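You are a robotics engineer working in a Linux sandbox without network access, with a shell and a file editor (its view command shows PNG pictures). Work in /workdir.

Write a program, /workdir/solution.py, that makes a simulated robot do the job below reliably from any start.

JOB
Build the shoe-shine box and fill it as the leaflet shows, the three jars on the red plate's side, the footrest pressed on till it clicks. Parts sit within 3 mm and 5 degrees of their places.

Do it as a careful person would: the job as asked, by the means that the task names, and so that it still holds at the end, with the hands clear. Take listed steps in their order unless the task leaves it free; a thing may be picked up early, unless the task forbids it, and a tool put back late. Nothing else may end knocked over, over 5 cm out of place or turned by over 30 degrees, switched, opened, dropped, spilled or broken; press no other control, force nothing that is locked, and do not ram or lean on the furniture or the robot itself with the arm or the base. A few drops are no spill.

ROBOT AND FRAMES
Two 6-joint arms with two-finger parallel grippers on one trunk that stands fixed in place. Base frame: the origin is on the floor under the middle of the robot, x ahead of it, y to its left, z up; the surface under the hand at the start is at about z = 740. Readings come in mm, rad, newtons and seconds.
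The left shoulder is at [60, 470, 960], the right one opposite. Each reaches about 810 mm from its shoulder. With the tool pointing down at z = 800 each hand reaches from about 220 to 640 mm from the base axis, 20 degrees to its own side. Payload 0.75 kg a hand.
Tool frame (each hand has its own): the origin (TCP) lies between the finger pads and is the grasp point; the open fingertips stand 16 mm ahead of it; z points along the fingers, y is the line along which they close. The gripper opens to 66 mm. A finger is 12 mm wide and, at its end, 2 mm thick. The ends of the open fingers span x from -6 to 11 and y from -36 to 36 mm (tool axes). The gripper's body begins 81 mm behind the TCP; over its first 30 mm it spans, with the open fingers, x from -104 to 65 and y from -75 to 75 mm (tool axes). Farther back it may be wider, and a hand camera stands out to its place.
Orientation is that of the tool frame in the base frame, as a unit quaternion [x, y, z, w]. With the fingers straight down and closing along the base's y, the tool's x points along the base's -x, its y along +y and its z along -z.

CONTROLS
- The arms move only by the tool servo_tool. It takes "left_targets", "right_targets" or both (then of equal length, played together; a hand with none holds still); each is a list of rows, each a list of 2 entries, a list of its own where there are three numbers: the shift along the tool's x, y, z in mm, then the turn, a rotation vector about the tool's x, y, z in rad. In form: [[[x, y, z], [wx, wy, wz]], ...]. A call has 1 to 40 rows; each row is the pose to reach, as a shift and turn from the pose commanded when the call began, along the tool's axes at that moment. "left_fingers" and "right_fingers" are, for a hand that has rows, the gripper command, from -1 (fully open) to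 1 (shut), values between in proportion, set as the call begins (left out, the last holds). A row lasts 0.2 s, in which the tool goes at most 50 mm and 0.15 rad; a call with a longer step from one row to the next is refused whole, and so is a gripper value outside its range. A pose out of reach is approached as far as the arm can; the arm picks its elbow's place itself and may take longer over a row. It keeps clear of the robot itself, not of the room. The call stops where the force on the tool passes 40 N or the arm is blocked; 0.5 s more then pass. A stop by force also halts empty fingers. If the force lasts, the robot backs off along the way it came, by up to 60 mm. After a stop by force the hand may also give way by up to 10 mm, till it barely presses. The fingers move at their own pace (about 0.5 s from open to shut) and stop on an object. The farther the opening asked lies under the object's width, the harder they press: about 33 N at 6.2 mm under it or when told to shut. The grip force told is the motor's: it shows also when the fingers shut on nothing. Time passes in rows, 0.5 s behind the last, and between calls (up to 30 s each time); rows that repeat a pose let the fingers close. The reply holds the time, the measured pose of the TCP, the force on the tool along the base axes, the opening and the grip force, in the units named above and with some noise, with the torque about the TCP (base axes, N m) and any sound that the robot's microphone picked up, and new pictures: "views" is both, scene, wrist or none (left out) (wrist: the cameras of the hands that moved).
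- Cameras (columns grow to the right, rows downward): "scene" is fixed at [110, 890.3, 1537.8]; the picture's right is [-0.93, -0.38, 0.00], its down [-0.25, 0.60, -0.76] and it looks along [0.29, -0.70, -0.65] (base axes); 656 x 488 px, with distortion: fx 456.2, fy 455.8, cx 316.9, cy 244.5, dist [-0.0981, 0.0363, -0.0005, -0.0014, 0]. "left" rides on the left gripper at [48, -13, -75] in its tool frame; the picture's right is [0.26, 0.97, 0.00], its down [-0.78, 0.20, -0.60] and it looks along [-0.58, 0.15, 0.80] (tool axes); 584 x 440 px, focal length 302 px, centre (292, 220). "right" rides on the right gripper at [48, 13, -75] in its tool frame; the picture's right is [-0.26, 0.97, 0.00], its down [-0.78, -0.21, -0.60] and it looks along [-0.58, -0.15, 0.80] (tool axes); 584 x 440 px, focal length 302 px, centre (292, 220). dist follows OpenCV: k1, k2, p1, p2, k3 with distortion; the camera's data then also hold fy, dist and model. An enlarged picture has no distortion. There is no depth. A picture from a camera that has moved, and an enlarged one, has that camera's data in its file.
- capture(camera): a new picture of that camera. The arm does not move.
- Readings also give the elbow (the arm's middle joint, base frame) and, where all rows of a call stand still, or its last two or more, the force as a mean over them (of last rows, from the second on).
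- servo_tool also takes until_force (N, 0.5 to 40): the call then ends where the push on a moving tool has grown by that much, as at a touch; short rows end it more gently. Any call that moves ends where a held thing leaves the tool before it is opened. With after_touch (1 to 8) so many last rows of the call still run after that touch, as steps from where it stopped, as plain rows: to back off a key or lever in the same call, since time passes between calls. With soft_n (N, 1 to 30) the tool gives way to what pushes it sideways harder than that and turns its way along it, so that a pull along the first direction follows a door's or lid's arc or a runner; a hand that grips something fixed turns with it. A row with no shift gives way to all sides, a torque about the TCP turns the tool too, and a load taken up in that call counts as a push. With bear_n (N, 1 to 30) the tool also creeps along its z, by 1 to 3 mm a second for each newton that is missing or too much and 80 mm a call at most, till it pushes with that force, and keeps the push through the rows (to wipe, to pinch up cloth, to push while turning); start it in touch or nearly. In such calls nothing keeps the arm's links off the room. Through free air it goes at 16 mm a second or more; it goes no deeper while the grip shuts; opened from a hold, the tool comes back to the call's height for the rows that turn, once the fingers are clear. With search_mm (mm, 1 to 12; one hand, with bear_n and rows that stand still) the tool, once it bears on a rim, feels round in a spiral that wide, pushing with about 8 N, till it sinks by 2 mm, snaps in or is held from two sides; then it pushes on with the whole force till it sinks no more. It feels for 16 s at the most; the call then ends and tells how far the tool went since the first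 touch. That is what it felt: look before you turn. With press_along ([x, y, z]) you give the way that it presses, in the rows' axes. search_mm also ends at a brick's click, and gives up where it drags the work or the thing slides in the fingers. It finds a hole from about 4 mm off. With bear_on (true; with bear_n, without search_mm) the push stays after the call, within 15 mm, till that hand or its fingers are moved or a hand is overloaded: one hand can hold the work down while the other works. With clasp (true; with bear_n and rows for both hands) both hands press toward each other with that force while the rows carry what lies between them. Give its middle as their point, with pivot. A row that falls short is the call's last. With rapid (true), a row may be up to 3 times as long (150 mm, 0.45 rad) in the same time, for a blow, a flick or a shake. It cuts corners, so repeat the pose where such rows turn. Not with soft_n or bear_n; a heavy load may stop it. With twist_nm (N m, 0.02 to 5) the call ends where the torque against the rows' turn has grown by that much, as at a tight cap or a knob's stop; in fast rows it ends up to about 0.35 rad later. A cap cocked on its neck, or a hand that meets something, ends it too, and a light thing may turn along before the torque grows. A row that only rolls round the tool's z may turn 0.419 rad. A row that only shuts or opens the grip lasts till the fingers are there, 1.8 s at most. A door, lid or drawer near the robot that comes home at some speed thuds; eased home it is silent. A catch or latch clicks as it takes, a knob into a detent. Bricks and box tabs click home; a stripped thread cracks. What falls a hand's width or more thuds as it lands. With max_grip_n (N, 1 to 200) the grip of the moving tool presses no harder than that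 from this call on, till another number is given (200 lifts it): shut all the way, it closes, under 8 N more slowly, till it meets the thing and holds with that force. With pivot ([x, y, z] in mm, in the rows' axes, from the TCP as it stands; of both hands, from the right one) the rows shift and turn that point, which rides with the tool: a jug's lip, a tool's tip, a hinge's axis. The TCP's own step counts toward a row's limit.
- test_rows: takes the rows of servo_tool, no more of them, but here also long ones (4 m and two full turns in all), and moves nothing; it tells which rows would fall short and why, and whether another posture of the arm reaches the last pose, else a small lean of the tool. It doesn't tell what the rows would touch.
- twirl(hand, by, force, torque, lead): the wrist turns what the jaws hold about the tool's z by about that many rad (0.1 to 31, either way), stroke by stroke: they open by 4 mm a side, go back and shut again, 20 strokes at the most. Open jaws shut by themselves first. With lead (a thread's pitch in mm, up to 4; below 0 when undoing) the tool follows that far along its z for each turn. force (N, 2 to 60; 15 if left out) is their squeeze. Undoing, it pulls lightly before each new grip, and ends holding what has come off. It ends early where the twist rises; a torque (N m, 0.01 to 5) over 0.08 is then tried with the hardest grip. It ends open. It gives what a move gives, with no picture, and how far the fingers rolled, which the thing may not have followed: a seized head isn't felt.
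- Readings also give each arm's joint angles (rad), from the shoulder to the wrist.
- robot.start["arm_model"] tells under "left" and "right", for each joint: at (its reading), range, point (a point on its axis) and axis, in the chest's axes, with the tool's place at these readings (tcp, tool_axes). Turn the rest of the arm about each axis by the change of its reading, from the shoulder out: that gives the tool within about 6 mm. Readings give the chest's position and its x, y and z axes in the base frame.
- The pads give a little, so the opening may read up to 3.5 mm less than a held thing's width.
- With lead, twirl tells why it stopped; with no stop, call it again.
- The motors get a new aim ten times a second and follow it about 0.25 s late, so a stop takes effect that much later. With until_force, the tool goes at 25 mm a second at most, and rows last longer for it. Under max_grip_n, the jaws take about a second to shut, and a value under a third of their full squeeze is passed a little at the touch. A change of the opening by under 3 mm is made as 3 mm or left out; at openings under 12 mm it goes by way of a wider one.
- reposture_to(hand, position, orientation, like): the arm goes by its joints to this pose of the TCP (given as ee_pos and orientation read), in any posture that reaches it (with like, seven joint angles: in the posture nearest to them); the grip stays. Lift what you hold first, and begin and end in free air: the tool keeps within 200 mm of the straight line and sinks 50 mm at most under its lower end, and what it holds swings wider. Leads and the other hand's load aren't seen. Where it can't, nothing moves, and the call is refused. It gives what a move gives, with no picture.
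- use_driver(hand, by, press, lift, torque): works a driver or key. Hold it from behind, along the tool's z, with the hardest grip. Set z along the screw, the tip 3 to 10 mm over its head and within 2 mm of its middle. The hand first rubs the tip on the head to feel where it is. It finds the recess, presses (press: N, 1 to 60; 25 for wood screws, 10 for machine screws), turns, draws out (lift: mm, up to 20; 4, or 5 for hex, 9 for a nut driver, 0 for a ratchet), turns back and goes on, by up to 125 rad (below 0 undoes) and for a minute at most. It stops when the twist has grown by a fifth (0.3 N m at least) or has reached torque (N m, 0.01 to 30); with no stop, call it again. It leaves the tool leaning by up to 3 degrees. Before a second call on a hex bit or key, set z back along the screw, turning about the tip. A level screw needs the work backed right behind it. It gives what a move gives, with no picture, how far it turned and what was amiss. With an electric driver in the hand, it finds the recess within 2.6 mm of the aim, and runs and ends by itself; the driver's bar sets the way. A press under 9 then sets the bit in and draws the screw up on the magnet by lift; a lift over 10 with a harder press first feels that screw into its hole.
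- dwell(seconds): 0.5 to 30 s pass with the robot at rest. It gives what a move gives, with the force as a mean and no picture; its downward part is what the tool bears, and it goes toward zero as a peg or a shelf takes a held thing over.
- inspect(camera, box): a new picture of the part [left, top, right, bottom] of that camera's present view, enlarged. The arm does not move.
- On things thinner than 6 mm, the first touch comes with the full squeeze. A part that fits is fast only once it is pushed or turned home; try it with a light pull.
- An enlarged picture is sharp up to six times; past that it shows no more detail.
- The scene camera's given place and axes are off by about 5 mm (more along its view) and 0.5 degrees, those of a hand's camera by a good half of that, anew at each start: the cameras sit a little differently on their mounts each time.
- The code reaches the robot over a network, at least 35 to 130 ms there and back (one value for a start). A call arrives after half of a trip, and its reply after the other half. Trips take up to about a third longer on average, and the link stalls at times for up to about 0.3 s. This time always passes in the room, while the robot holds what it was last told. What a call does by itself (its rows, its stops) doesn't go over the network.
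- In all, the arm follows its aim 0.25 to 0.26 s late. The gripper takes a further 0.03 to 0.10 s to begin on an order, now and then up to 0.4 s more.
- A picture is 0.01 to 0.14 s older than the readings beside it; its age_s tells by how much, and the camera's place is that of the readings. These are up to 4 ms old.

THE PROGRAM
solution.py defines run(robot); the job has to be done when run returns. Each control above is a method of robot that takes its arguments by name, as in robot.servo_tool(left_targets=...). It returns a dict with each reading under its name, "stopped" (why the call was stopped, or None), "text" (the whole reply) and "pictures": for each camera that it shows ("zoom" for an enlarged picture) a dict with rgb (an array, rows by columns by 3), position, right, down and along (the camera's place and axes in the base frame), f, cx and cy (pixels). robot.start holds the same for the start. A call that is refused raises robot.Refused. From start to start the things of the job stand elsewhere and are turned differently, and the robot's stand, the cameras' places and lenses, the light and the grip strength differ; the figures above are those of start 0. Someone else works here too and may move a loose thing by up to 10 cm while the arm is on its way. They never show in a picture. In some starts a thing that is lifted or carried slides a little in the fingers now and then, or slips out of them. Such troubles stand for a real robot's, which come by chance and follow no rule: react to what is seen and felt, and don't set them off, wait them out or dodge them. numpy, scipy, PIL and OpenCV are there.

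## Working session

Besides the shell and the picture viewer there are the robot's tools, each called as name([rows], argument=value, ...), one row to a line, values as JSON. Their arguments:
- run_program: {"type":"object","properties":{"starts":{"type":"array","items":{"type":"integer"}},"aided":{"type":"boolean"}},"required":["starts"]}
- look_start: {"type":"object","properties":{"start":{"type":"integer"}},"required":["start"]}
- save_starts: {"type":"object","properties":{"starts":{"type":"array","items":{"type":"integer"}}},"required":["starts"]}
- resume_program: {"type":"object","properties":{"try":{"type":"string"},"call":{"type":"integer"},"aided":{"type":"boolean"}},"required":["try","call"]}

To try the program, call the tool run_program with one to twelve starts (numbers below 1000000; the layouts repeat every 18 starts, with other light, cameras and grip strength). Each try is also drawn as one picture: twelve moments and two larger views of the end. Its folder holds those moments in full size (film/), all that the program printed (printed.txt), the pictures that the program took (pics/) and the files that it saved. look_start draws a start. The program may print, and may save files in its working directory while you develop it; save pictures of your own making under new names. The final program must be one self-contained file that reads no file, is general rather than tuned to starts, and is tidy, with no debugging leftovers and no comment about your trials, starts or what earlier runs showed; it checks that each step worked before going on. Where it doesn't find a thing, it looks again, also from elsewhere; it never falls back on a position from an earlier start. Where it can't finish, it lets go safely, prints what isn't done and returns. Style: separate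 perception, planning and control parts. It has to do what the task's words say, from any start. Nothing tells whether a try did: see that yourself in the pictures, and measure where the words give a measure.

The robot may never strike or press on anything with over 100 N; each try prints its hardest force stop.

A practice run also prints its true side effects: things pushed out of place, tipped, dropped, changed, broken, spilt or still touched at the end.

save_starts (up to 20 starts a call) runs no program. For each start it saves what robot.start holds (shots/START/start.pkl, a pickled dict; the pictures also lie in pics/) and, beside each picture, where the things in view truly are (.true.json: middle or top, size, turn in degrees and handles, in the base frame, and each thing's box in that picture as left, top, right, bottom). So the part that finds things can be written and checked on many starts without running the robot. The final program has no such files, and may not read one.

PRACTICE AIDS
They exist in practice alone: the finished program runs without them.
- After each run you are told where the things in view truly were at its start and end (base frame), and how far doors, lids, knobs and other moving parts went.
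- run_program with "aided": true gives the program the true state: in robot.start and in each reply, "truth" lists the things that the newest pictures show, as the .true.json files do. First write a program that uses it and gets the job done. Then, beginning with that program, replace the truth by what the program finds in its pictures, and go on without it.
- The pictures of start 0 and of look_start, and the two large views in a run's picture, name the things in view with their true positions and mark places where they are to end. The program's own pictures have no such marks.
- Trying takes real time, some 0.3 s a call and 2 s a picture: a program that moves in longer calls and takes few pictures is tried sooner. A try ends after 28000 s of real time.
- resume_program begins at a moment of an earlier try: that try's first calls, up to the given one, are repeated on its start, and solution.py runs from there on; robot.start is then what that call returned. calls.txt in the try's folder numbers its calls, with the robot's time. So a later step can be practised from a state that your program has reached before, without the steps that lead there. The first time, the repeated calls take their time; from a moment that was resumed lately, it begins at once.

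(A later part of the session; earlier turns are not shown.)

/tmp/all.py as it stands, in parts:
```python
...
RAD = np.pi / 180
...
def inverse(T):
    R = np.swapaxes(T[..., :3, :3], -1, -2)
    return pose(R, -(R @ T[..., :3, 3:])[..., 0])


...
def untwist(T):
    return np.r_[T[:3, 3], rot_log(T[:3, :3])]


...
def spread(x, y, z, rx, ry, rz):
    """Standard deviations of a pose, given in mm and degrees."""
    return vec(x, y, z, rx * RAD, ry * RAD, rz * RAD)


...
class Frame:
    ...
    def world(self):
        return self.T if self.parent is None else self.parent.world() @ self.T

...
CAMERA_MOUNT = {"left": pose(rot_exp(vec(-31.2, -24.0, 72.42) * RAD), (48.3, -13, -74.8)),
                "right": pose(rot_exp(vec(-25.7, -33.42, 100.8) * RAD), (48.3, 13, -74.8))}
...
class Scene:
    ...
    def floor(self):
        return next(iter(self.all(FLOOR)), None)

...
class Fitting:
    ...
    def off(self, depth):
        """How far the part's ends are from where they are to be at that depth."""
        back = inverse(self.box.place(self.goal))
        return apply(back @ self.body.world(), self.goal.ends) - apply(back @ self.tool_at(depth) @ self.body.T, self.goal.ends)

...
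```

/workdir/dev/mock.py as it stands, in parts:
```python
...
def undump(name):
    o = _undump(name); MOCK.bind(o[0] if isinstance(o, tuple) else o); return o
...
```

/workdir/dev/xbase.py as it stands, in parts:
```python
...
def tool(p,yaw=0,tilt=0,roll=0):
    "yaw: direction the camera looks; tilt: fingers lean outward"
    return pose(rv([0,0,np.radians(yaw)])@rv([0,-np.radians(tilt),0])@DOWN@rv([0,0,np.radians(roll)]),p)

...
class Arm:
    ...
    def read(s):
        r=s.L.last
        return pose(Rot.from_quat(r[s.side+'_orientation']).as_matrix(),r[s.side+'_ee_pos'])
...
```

View /workdir/dev/v/a.png

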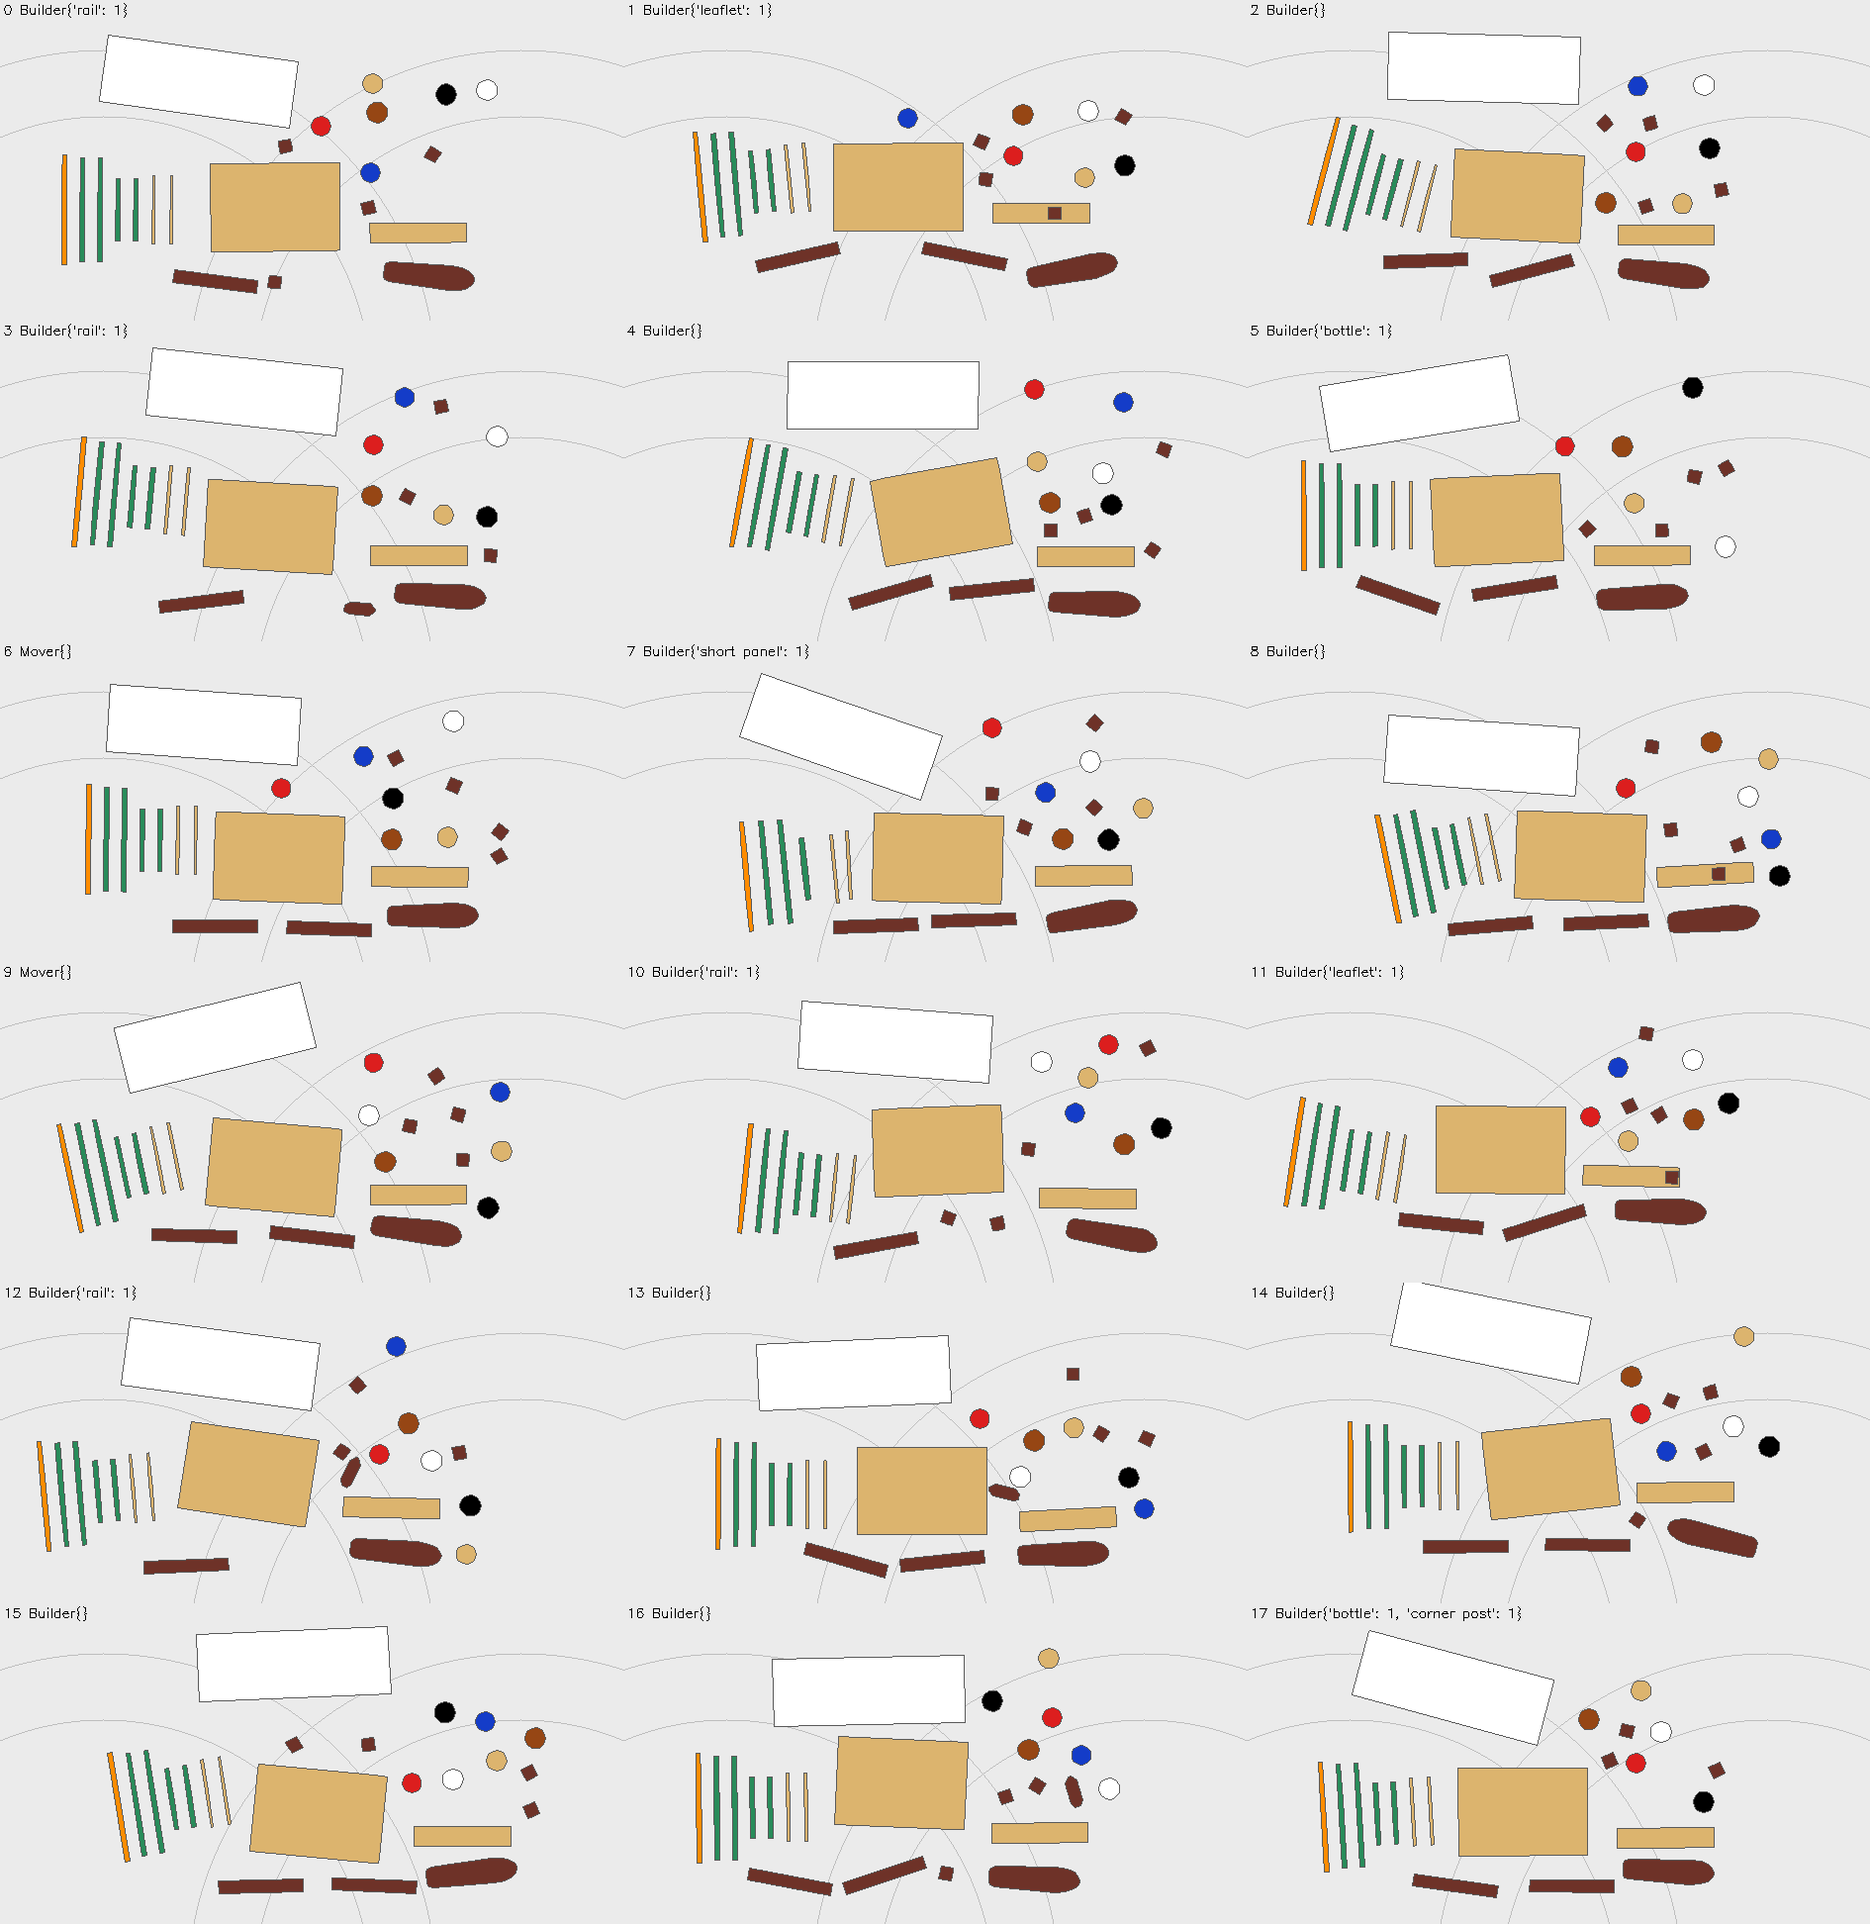

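```bash
cd /workdir; d=runs/020_start25; awk -F'[][]' '$2>=119' $d/say.txt | cut -c1-200 | head -20; awk -F'[][]' '$2>=119 && $2<=143' $d/see.txt | cut -c1-150; python3 dev/show.py 20 25 0.8 4 $(ls $d/p01[2-4]*.png | xargs -n1 basename | cut -c3-5 | awk '$1>=124 && $1<=148' | head -8 | tr '\n' ' ')
```

```text
[119] CHECKPOINT corner post[-0.3 -0.7 -0.2 -0.4 -0.1 -0.2] cpu 57 t=215
[119] pick corner post right [ 0.    0.   26.    3.03  0.    0.81]
[130] stage
[139] pick corner post left [ 0.    0.   26.    2.08  2.08 -0.27]
[143] SETBACK the corner post is not where it was
[208] searched {} [('corner post', array([ 352.79, -128.16,  758.96,    0.  ,   -0.  ,   -0.03]))]
[208] pick corner post right [ 0.    0.   36.   -0.   -2.62 -0.  ]
[220] stage
[226] SETBACK the corner post does not go down
[227] stage
[233] SETBACK the corner post does not go down
[234] stage
[240] SETBACK the corner post does not go down
[241] place
[246] corner post target 6.5 [-1.83  1.14 11.4  -1.83  1.2  11.32] [1.4 1.7 5.3] hand [-18.9   0.1  30.7   0.2 149.3  -0.3]
[248] corner post target 5.4 [-2.11  2.33 11.63 -2.11  2.38 11.46] [ 0.9 -0.3  4.5] hand [-18.9   0.1  30.7   0.2 149.3  -0.3]
[250] corner post target 8.2 [-0.95  0.96 11.59 -0.95  1.06 11.51] [-0.6  1.9  5.6] hand [-18.9   0.1  30.7   0.2 149.3  -0.3]
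[251] corner post target 5.0 [-2.05  1.04 11.52 -2.05  1.05 11.37] [1.6 0.5 5.6] hand [-18.9   0.1  30.7   0.2 149.3  -0.3]
[258] corner post target 7.3 [-0.62  3.02 11.3  -0.63  2.76 11.22] [ 9.7 13.2 -2.7] hand [-18.5   0.2  30.9   0.  149.6  -0.4]
[259] corner post target 4.8 [-2.46  2.78 10.91 -2.46  2.56 10.66] [-0.4 -1.4  6.4] hand [-18.5   0.2  30.9   0.  149.6  -0.4]
[119] box floor OK 0.93/0.93 n 32 s 0.5 [ 0.  -0.1  0. ] [0.  0.  0.1] sd [0.3 0.4 0.4] [0.1 0.1 0.1]
[119] corner post OK 0.86/0.86 n 156 s 1.0 [ 0.1  0.1 -0.5] [-0.3 -0.3 -0. ] sd [0.7 0.7 0.5] [1. 1. 1.]
[122] corner post OK 0.84/0.85 n 74 s 1.6 [-0.   0.8 -0.2] [ 0.1 -0.  -0. ] sd [0.6 0.7 0.6] [0.1 0.1 0.3]
[124] corner post OK 0.91/0.91 n 86 s 1.7 [-0.2 -0.5 -0.3] [-0.   0.  -0.1] sd [0.3 0.3 0.4] [0.1 0.1 0.2]
[127] corner post OK 0.82/0.84 n 103 s 2.0 [-0.4 -0.  -0.1] [-0.   0.   0.1] sd [0.2 0.3 0.4] [0.1 0.1 0.1]
[130] corner post OK 0.86/0.86 n 102 s 1.6 [1.  0.4 0.5] [-0.   0.2  0.3] sd [1.  1.7 0.7] [1.8 1.5 2.3]
[132] box floor OK 0.82/0.82 n 43 s 1.8 [0. 1. 0.] [ 0.1 -0.  -0. ] sd [0.6 0.6 0.5] [0.1 0.1 0.1]
[133] corner post OK 0.81/0.83 n 102 s 0.8 [ 0.1 -0.  -0. ] [ 0.  -0.1 -0. ] sd [0.3 0.2 0.2] [0.2 0.4 0.1]
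[143] corner post NO 0.11/0.24 n 121 s 4.0 [ 7.  -6.4  0.2] [ 3.4  2.3 -5.2] sd [1.2 1.3 1. ] [1.  1.1 1. ]
```

View /workdir/dev/v/a.png

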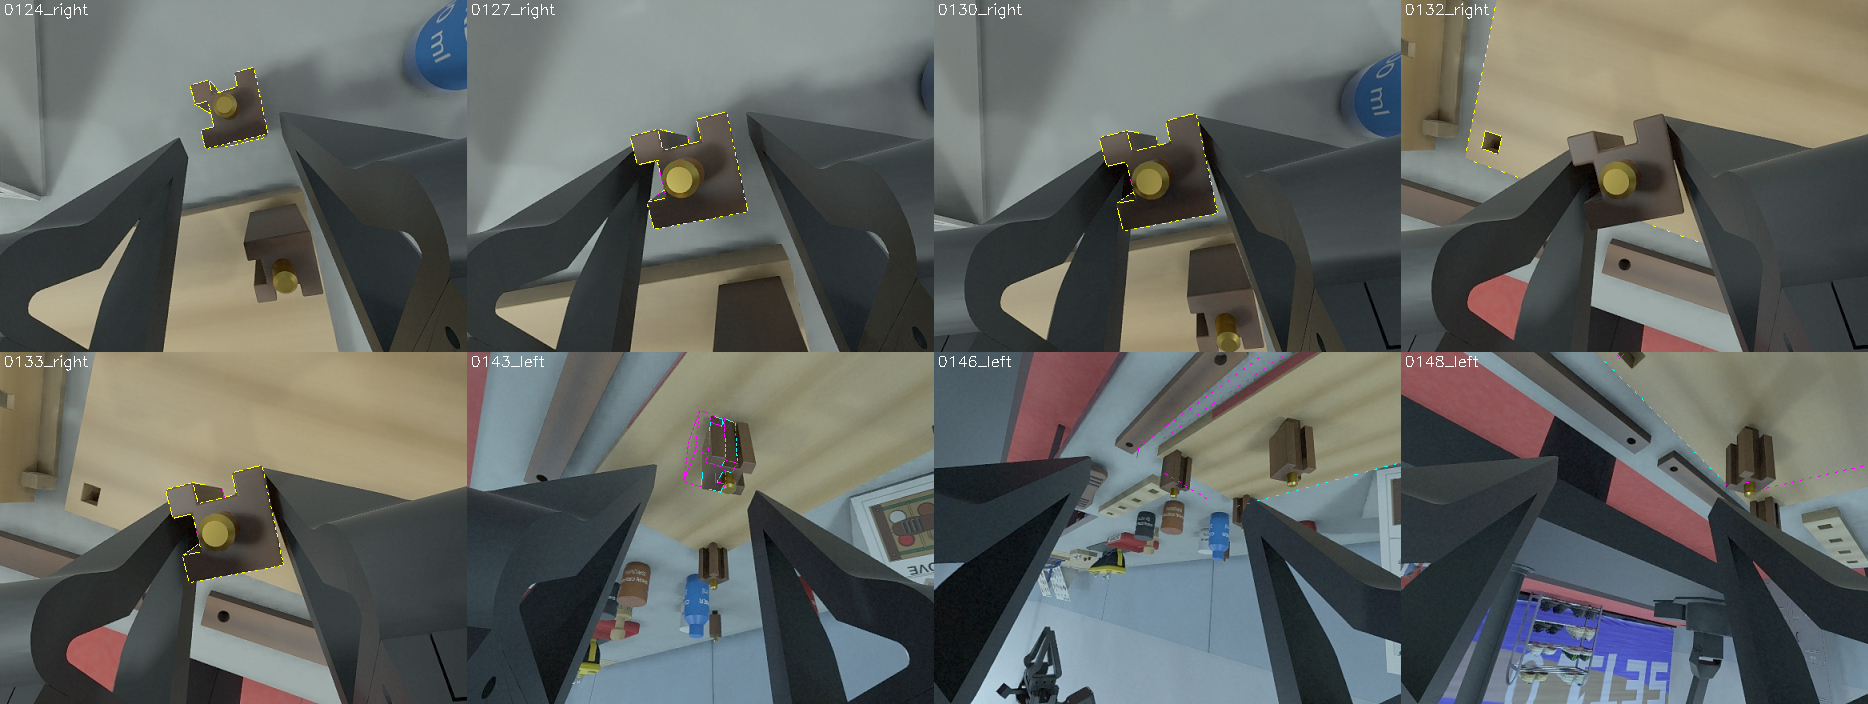

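```bash
cd /workdir; d=runs/020_start25; grep "box floor\|finger" $d/see.txt | awk -F'[][]' '$2<=58 || ($2>=143 && $2<=190)' | cut -c1-140; cat > /tmp/a.py <<'E'
exec(open('/workdir/dev/off.py').read())
for f in ['020_start25/ck0058','020_start25/ck0119','020_start25/ck0267','020_start22/ck0051','020_start22/ck0268','020_start23/ck0051','020_start23/ck0365']:
    M=undump('/workdir/runs/'+f+'.pkl')
    for a in M.arms[:1]:
        sd=np.sqrt(np.diag(M.belief.P))[M.belief.slots[a.tool]]
        print(f,a.side,a.tool.errors[:6]/RAD,sd[:6]/RAD,a.tool.errors[6:12]*1e3,a.tool.errors[18:21],a.tool.errors[21:]/RAD,untwist(inverse(CAMERA_MOUNT[a.side])@a.camera.T)/spread(1,1,1,1,1,1),M.scene.floor.world()[:3,3])
E
python3 /tmp/a.py
```

```text
[5] finger OK 0.92 n 37 s 1.4 [-0.1  0.3 -0.1] [-0.2 -0.1  0.1] sd [2.3 2.3 2.3] [0.2 0.2 0.2]
[5] finger OK 0.99 n 35 s 1.0 [ 0.7  0.3 -1.7] [-0.1  0.   0. ] sd [0.8 0.4 1.9] [0.1 0.1 0.2]
[5] box floor OK 0.70 n 98 s 0.9 [ 1.7  6.5 -6.4] [ 1.6 -0.2  0. ] sd [21.  22.6 19.4] [2.2 2.1 4.2]
[7] box floor NO 0.21 n 72 s 2.0 [-3.5 -4.6  2.7] [0.3 0.3 0.4] sd [2.6 2.5 2.4] [0.5 0.6 0.2]
[9] box floor OK 0.68 n 82 s 5.0 [ 1.4 -0.4 -3.1] [0.6 0.1 0.6] sd [3.1 1.3 1.9] [0.4 0.3 0.1]
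[11] box floor NO 0.35 n 78 s 3.6 [-2.1  0.7  1.6] [ 0.3 -0.1 -0.4] sd [1.  0.9 1. ] [0.3 0.2 0.2]
[13] box floor NO 0.22 n 91 s 1.7 [-0.7  0.7  0.5] [-0.2  0.2 -0. ] sd [2.2 2.4 1.2] [0.3 0.2 0.1]
[15] box floor NO 0.17 n 17 s 1.1 [ 1.5 -0.7 -1.9] [-0.  -0.2 -0. ] sd [1.5 4.9 2.1] [0.2 0.2 0.1]
[23] box floor NO 0.26 n 45 s 1.0 [ 1.5 -1.7 -1.1] [-0.  -0.1 -0. ] sd [1.6 4.2 2.1] [0.2 0.2 0.1]
[25] box floor NO 0.26 n 49 s 6.1 [-4.4 -7.2  3. ] [0.6 1.7 1. ] sd [2.3 3.6 3.1] [0.2 0.4 0.4]
[28] finger OK 0.96 n 34 s 1.2 [ 0.2 -0.1 -1.1] [ 0.2  0.1 -0.1] sd [2.3 2.3 2.3] [0.2 0.2 0.2]
[28] finger OK 0.98 n 38 s 0.7 [ 0.4  0.4 -0.9] [0. 0. 0.] sd [0.7 0.8 1.6] [0.1 0.1 0.2]
[28] box floor OK 0.88 n 115 s 2.1 [-10.9 -25.2  -4.7] [-0.6  1.9 -1.5] sd [19.5 20.6 19.2] [2.  2.4 2.4]
[30] box floor OK 0.91 n 96 s 1.9 [3.9 1.1 0.8] [ 0.4 -0.6 -0.1] sd [2.4 1.5 0.8] [0.3 0.4 0.2]
[32] box floor OK 0.90 n 100 s 1.6 [-1.5 -0.2 -0.7] [-0.   0.2 -0. ] sd [1.1 0.9 0.7] [0.1 0.2 0.1]
[34] box floor OK 0.89 n 72 s 1.3 [ 1.5 -0.8  1.1] [-0.1 -0.1  0.1] sd [1.5 1.  1.2] [0.2 0.1 0.1]
[36] box floor OK 0.83 n 72 s 1.4 [ 0.6 -2.   2.1] [-0.1 -0.1 -0. ] sd [0.9 1.6 1.7] [0.2 0.1 0.1]
[38] box floor OK 0.79 n 66 s 0.5 [-0.  -0.4  0.1] [-0. -0. -0.] sd [0.7 0.8 1. ] [0.1 0.1 0.1]
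[40] box floor OK 0.84 n 46 s 1.7 [ 1.4 -0.6  1.2] [-0.1 -0.1 -0. ] sd [0.9 1.1 0.9] [0.2 0.1 0.1]
[42] box floor OK 0.82 n 70 s 1.0 [ 0.3 -0.7  0.4] [-0.  -0.  -0.1] sd [0.8 1.  0.8] [0.1 0.1 0.1]
[44] box floor OK 0.66 n 57 s 2.6 [ 0.9 -0.4  1.7] [ 0.  -0.2  0. ] sd [0.7 0.8 0.7] [0.1 0.1 0.1]
[50] box floor NO 0.20/0.25 n 118 s 2.7 [-1.8 -0.   0.4] [-0.2 -0.4  1.2] sd [1.2 1.  0.9] [0.2 0.2 0.1]
[53] box floor NO 0.15/0.23 n 137 s 3.3 [-10.1  -4.5   0.7] [ 0.2  0.2 -0.4] sd [1.1 1.  0.8] [0.1 0.2 0.1]
[57] box floor OK 0.91/0.91 n 111 s 1.9 [ 1.5  0.2 -0.8] [ 0.  -0.2 -0.1] sd [0.9 0.7 0.7] [0.1 0.1 0.1]
[146] box floor NO 0.18/0.26 n 59 s 2.5 [4.3 6.8 0.6] [ 0.  -0.1  2.4] sd [1.5 1.2 1.2] [0.2 0.2 0.2]
[148] box floor NO 0.17/0.31 n 35 s 1.4 [ 2.  -2.6  0.3] [-0.  -0.1 -1.6] sd [1.  1.1 0.9] [0.2 0.2 0.2]
[150] box floor NO 0.25/0.41 n 80 s 2.7 [ 0.3  7.7 -1. ] [-0.2  0.   2. ] sd [1.1 1.2 1.1] [0.2 0.2 0.2]
[152] box floor NO 0.12/0.12 n 61 s 0.9 [ 0.3 -2.9 -0.7] [-0.1  0.   0.2] sd [1.7 1.2 1.2] [0.2 0.2 0.2]
[156] box floor OK 0.90/0.91 n 96 s 3.0 [ 2.  -0.6 -1.6] [-0.1 -0.3 -0.1] sd [0.8 0.7 0.7] [0.1 0.1 0.1]
[158] box floor OK 0.81/0.83 n 43 s 1.8 [-0.1  1.2  0.2] [ 0.1  0.1 -0. ] sd [0.7 0.8 0.6] [0.1 0.1 0.1]
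[160] box floor OK 0.91/0.91 n 60 s 0.9 [-0.1  0.4  0. ] [ 0.1 -0.   0. ] sd [0.7 0.7 0.6] [0.1 0.1 0.1]
[162] box floor OK 0.83/0.84 n 57 s 1.2 [-0.2  0.5  0.4] [0. 0. 0.] sd [0.6 0.9 0.8] [0.1 0.1 0.1]
[162] box floor OK 0.91/0.91 n 95 s 0.4 [ 0. -0.  0.] [-0. -0. -0.] sd [0.2 0.2 0.2] [0.1 0.  0. ]
[162] box floor MOVED 0.21/0.36 n 65 s 3.5 [-3.3 11.2 -1.5] [-0.5  0.3  3.2] sd [1.5 1.2 1.2] [0.2 0.2 0.2]
[162] box floor MOVED 0.16/0.61 n 50 s 4.1 [ 1.2 10.8  1.2] [-0.6 -0.9 -1. ] sd [2.  1.4 1.1] [0.2 0.2 0.3]
[165] finger OK 0.99 n 37 s 0.3 [ 0. -0. -0.] [-0.  0. -0.] sd [0.1 0.1 0.2] [0.1 0.1 0.1]
[165] finger OK 0.99 n 35 s 0.5 [ 0.  0. -0.] [-0.  0.  0.] sd [0.1 0.1 0.2] [0.1 0.1 0.1]
[165] box floor NO 0.19 n 81 s 3.0 [-1.4 -2.7  0.2] [-0.4 -0.2 -0.6] sd [2.6 1.3 0.8] [0.3 0.3 0.2]
[167] box floor NO 0.32 n 88 s 2.5 [-2.6 -2.  -1.2] [-0.5  0.3 -0.2] sd [2.3 1.2 0.9] [0.3 0.3 0.2]
[169] box floor NO 0.24 n 74 s 4.9 [-2.2 -2.1 -0.3] [-0.4 -0.9 -1.1] sd [2.5 1.3 0.8] [0.3 0.3 0.2]
[171] box floor NO 0.16 n 76 s 2.3 [-2.4 -0.6 -0. ] [-0.1 -0.4 -0.5] sd [2.5 1.2 0.9] [0.3 0.3 0.2]
[173] box floor NO 0.18 n 79 s 2.7 [ 4.8 -1.   0.5] [ 0.2 -0.2 -0.6] sd [2.5 1.5 0.9] [0.3 0.3 0.3]
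[175] box floor NO 0.17 n 21 s 0.6 [-1.  -0.6 -0.3] [-0.1 -0.  -0. ] sd [2.5 1.9 1.2] [0.3 0.3 0.2]
[183] box floor NO 0.20 n 42 s 1.3 [-0.2  2.3 -0.1] [ 0.3 -0.   0. ] sd [2.6 1.8 1.2] [0.3 0.3 0.2]
[185] box floor NO 0.15 n 52 s 0.4 [-0.7 -0.3 -0.3] [-0.1 -0.  -0. ] sd [2.4 1.7 1.3] [0.3 0.3 0.3]
[188] finger OK 0.97 n 35 s 0.4 [-0.  0.  0.] [0. 0. 0.] sd [0.1 0.1 0.2] [0.  0.  0.1]
[188] finger OK 0.97 n 38 s 0.2 [ 0.  0. -0.] [ 0. -0. -0.] sd [0.1 0.1 0.2] [0.  0.  0.1]
[188] box floor NO 0.19 n 90 s 2.7 [-1.  -2.5  0.5] [-0.5  0.  -0.5] sd [2.6 1.4 0.7] [0.3 0.3 0.3]
[190] box floor NO 0.25 n 94 s 5.1 [-0.1 -3.7  1.2] [-0.8  0.  -1. ] sd [2.5 1.3 0.8] [0.3 0.3 0.3]
020_start25/ck0058 left [-0.6  -0.04 -1.26 -1.57 -0.54  1.51] [0.19 0.52 0.52 0.13 0.23 0.23] [ 0.    0.71 -0.53  1.18 -0.66  0.  ] [-2.05  0.8   3.24] [-0.04  0.16  0.  ] [-0.32 -0.55  1.39  0.13 -0.19 -0.19] [433.52  -5.07 759.96]
020_start25/ck0119 left [-0.6  -0.05 -1.26 -1.57 -0.55  1.51] [0.19 0.52 0.52 0.13 0.23 0.23] [ 0.    0.72 -0.53  1.17 -0.66  0.  ] [-2.03  0.84  3.23] [-0.04  0.16  0.  ] [-0.32 -0.55  1.39  0.13 -0.19 -0.19] [432.37  -4.66 759.96]
020_start25/ck0267 left [-0.55  0.02 -1.2  -1.75 -0.68  1.5 ] [0.16 0.46 0.48 0.1  0.19 0.17] [ 0.    0.51 -0.62  2.99 -1.73  0.  ] [-2.53  0.33  3.66] [-0.06  0.21  0.  ] [-0.32 -0.5   1.35  0.17 -0.19 -0.19] [434.58  -5.41 760.12]
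020_start22/ck0051 left [ 0.2  -0.22 -0.17 -0.97  2.03  0.03] [0.12 0.19 0.34 0.06 0.09 0.1 ] [ 0.   -0.06  0.06  0.83 -1.8   0.  ] [-0.15  1.21 -0.54] [-0.04  0.23 -0.  ] [ 1.77 -2.99 -2.89  0.1   0.03 -0.18] [490.12 -13.3  759.94]
020_start22/ck0268 left [ 0.2  -0.28 -0.02 -0.98  2.02  0.04] [0.12 0.17 0.16 0.04 0.05 0.1 ] [ 0.    0.02 -0.52  1.12 -1.22  0.  ] [ 0.    1.08 -0.37] [-0.03  0.25 -0.  ] [ 1.79 -2.98 -2.94  0.1   0.02 -0.18] [465.65   0.2  759.91]
020_start23/ck0051 left [ 1.17  0.28  0.08 -4.39  0.67  0.58] [0.12 0.16 0.32 0.05 0.08 0.1 ] [ 0.   -0.08  0.01 -1.46  0.83  0.  ] [-0.03 -2.49  0.76] [ 0.19 -0.2  -0.  ] [ 3.42 -0.64  0.63 -0.01 -0.05  0.07] [474.05 138.54 759.9 ]
020_start23/ck0365 left [ 1.15  0.14  0.26 -4.37  0.68  0.54] [0.12 0.12 0.1  0.03 0.04 0.08] [ 0.    0.06 -0.76 -0.47  2.81  0.  ] [-0.08 -2.68  0.28] [ 0.24 -0.24 -0.  ] [ 3.42 -0.58  0.64  0.03 -0.04  0.09] [450.33 137.24 759.74]
```

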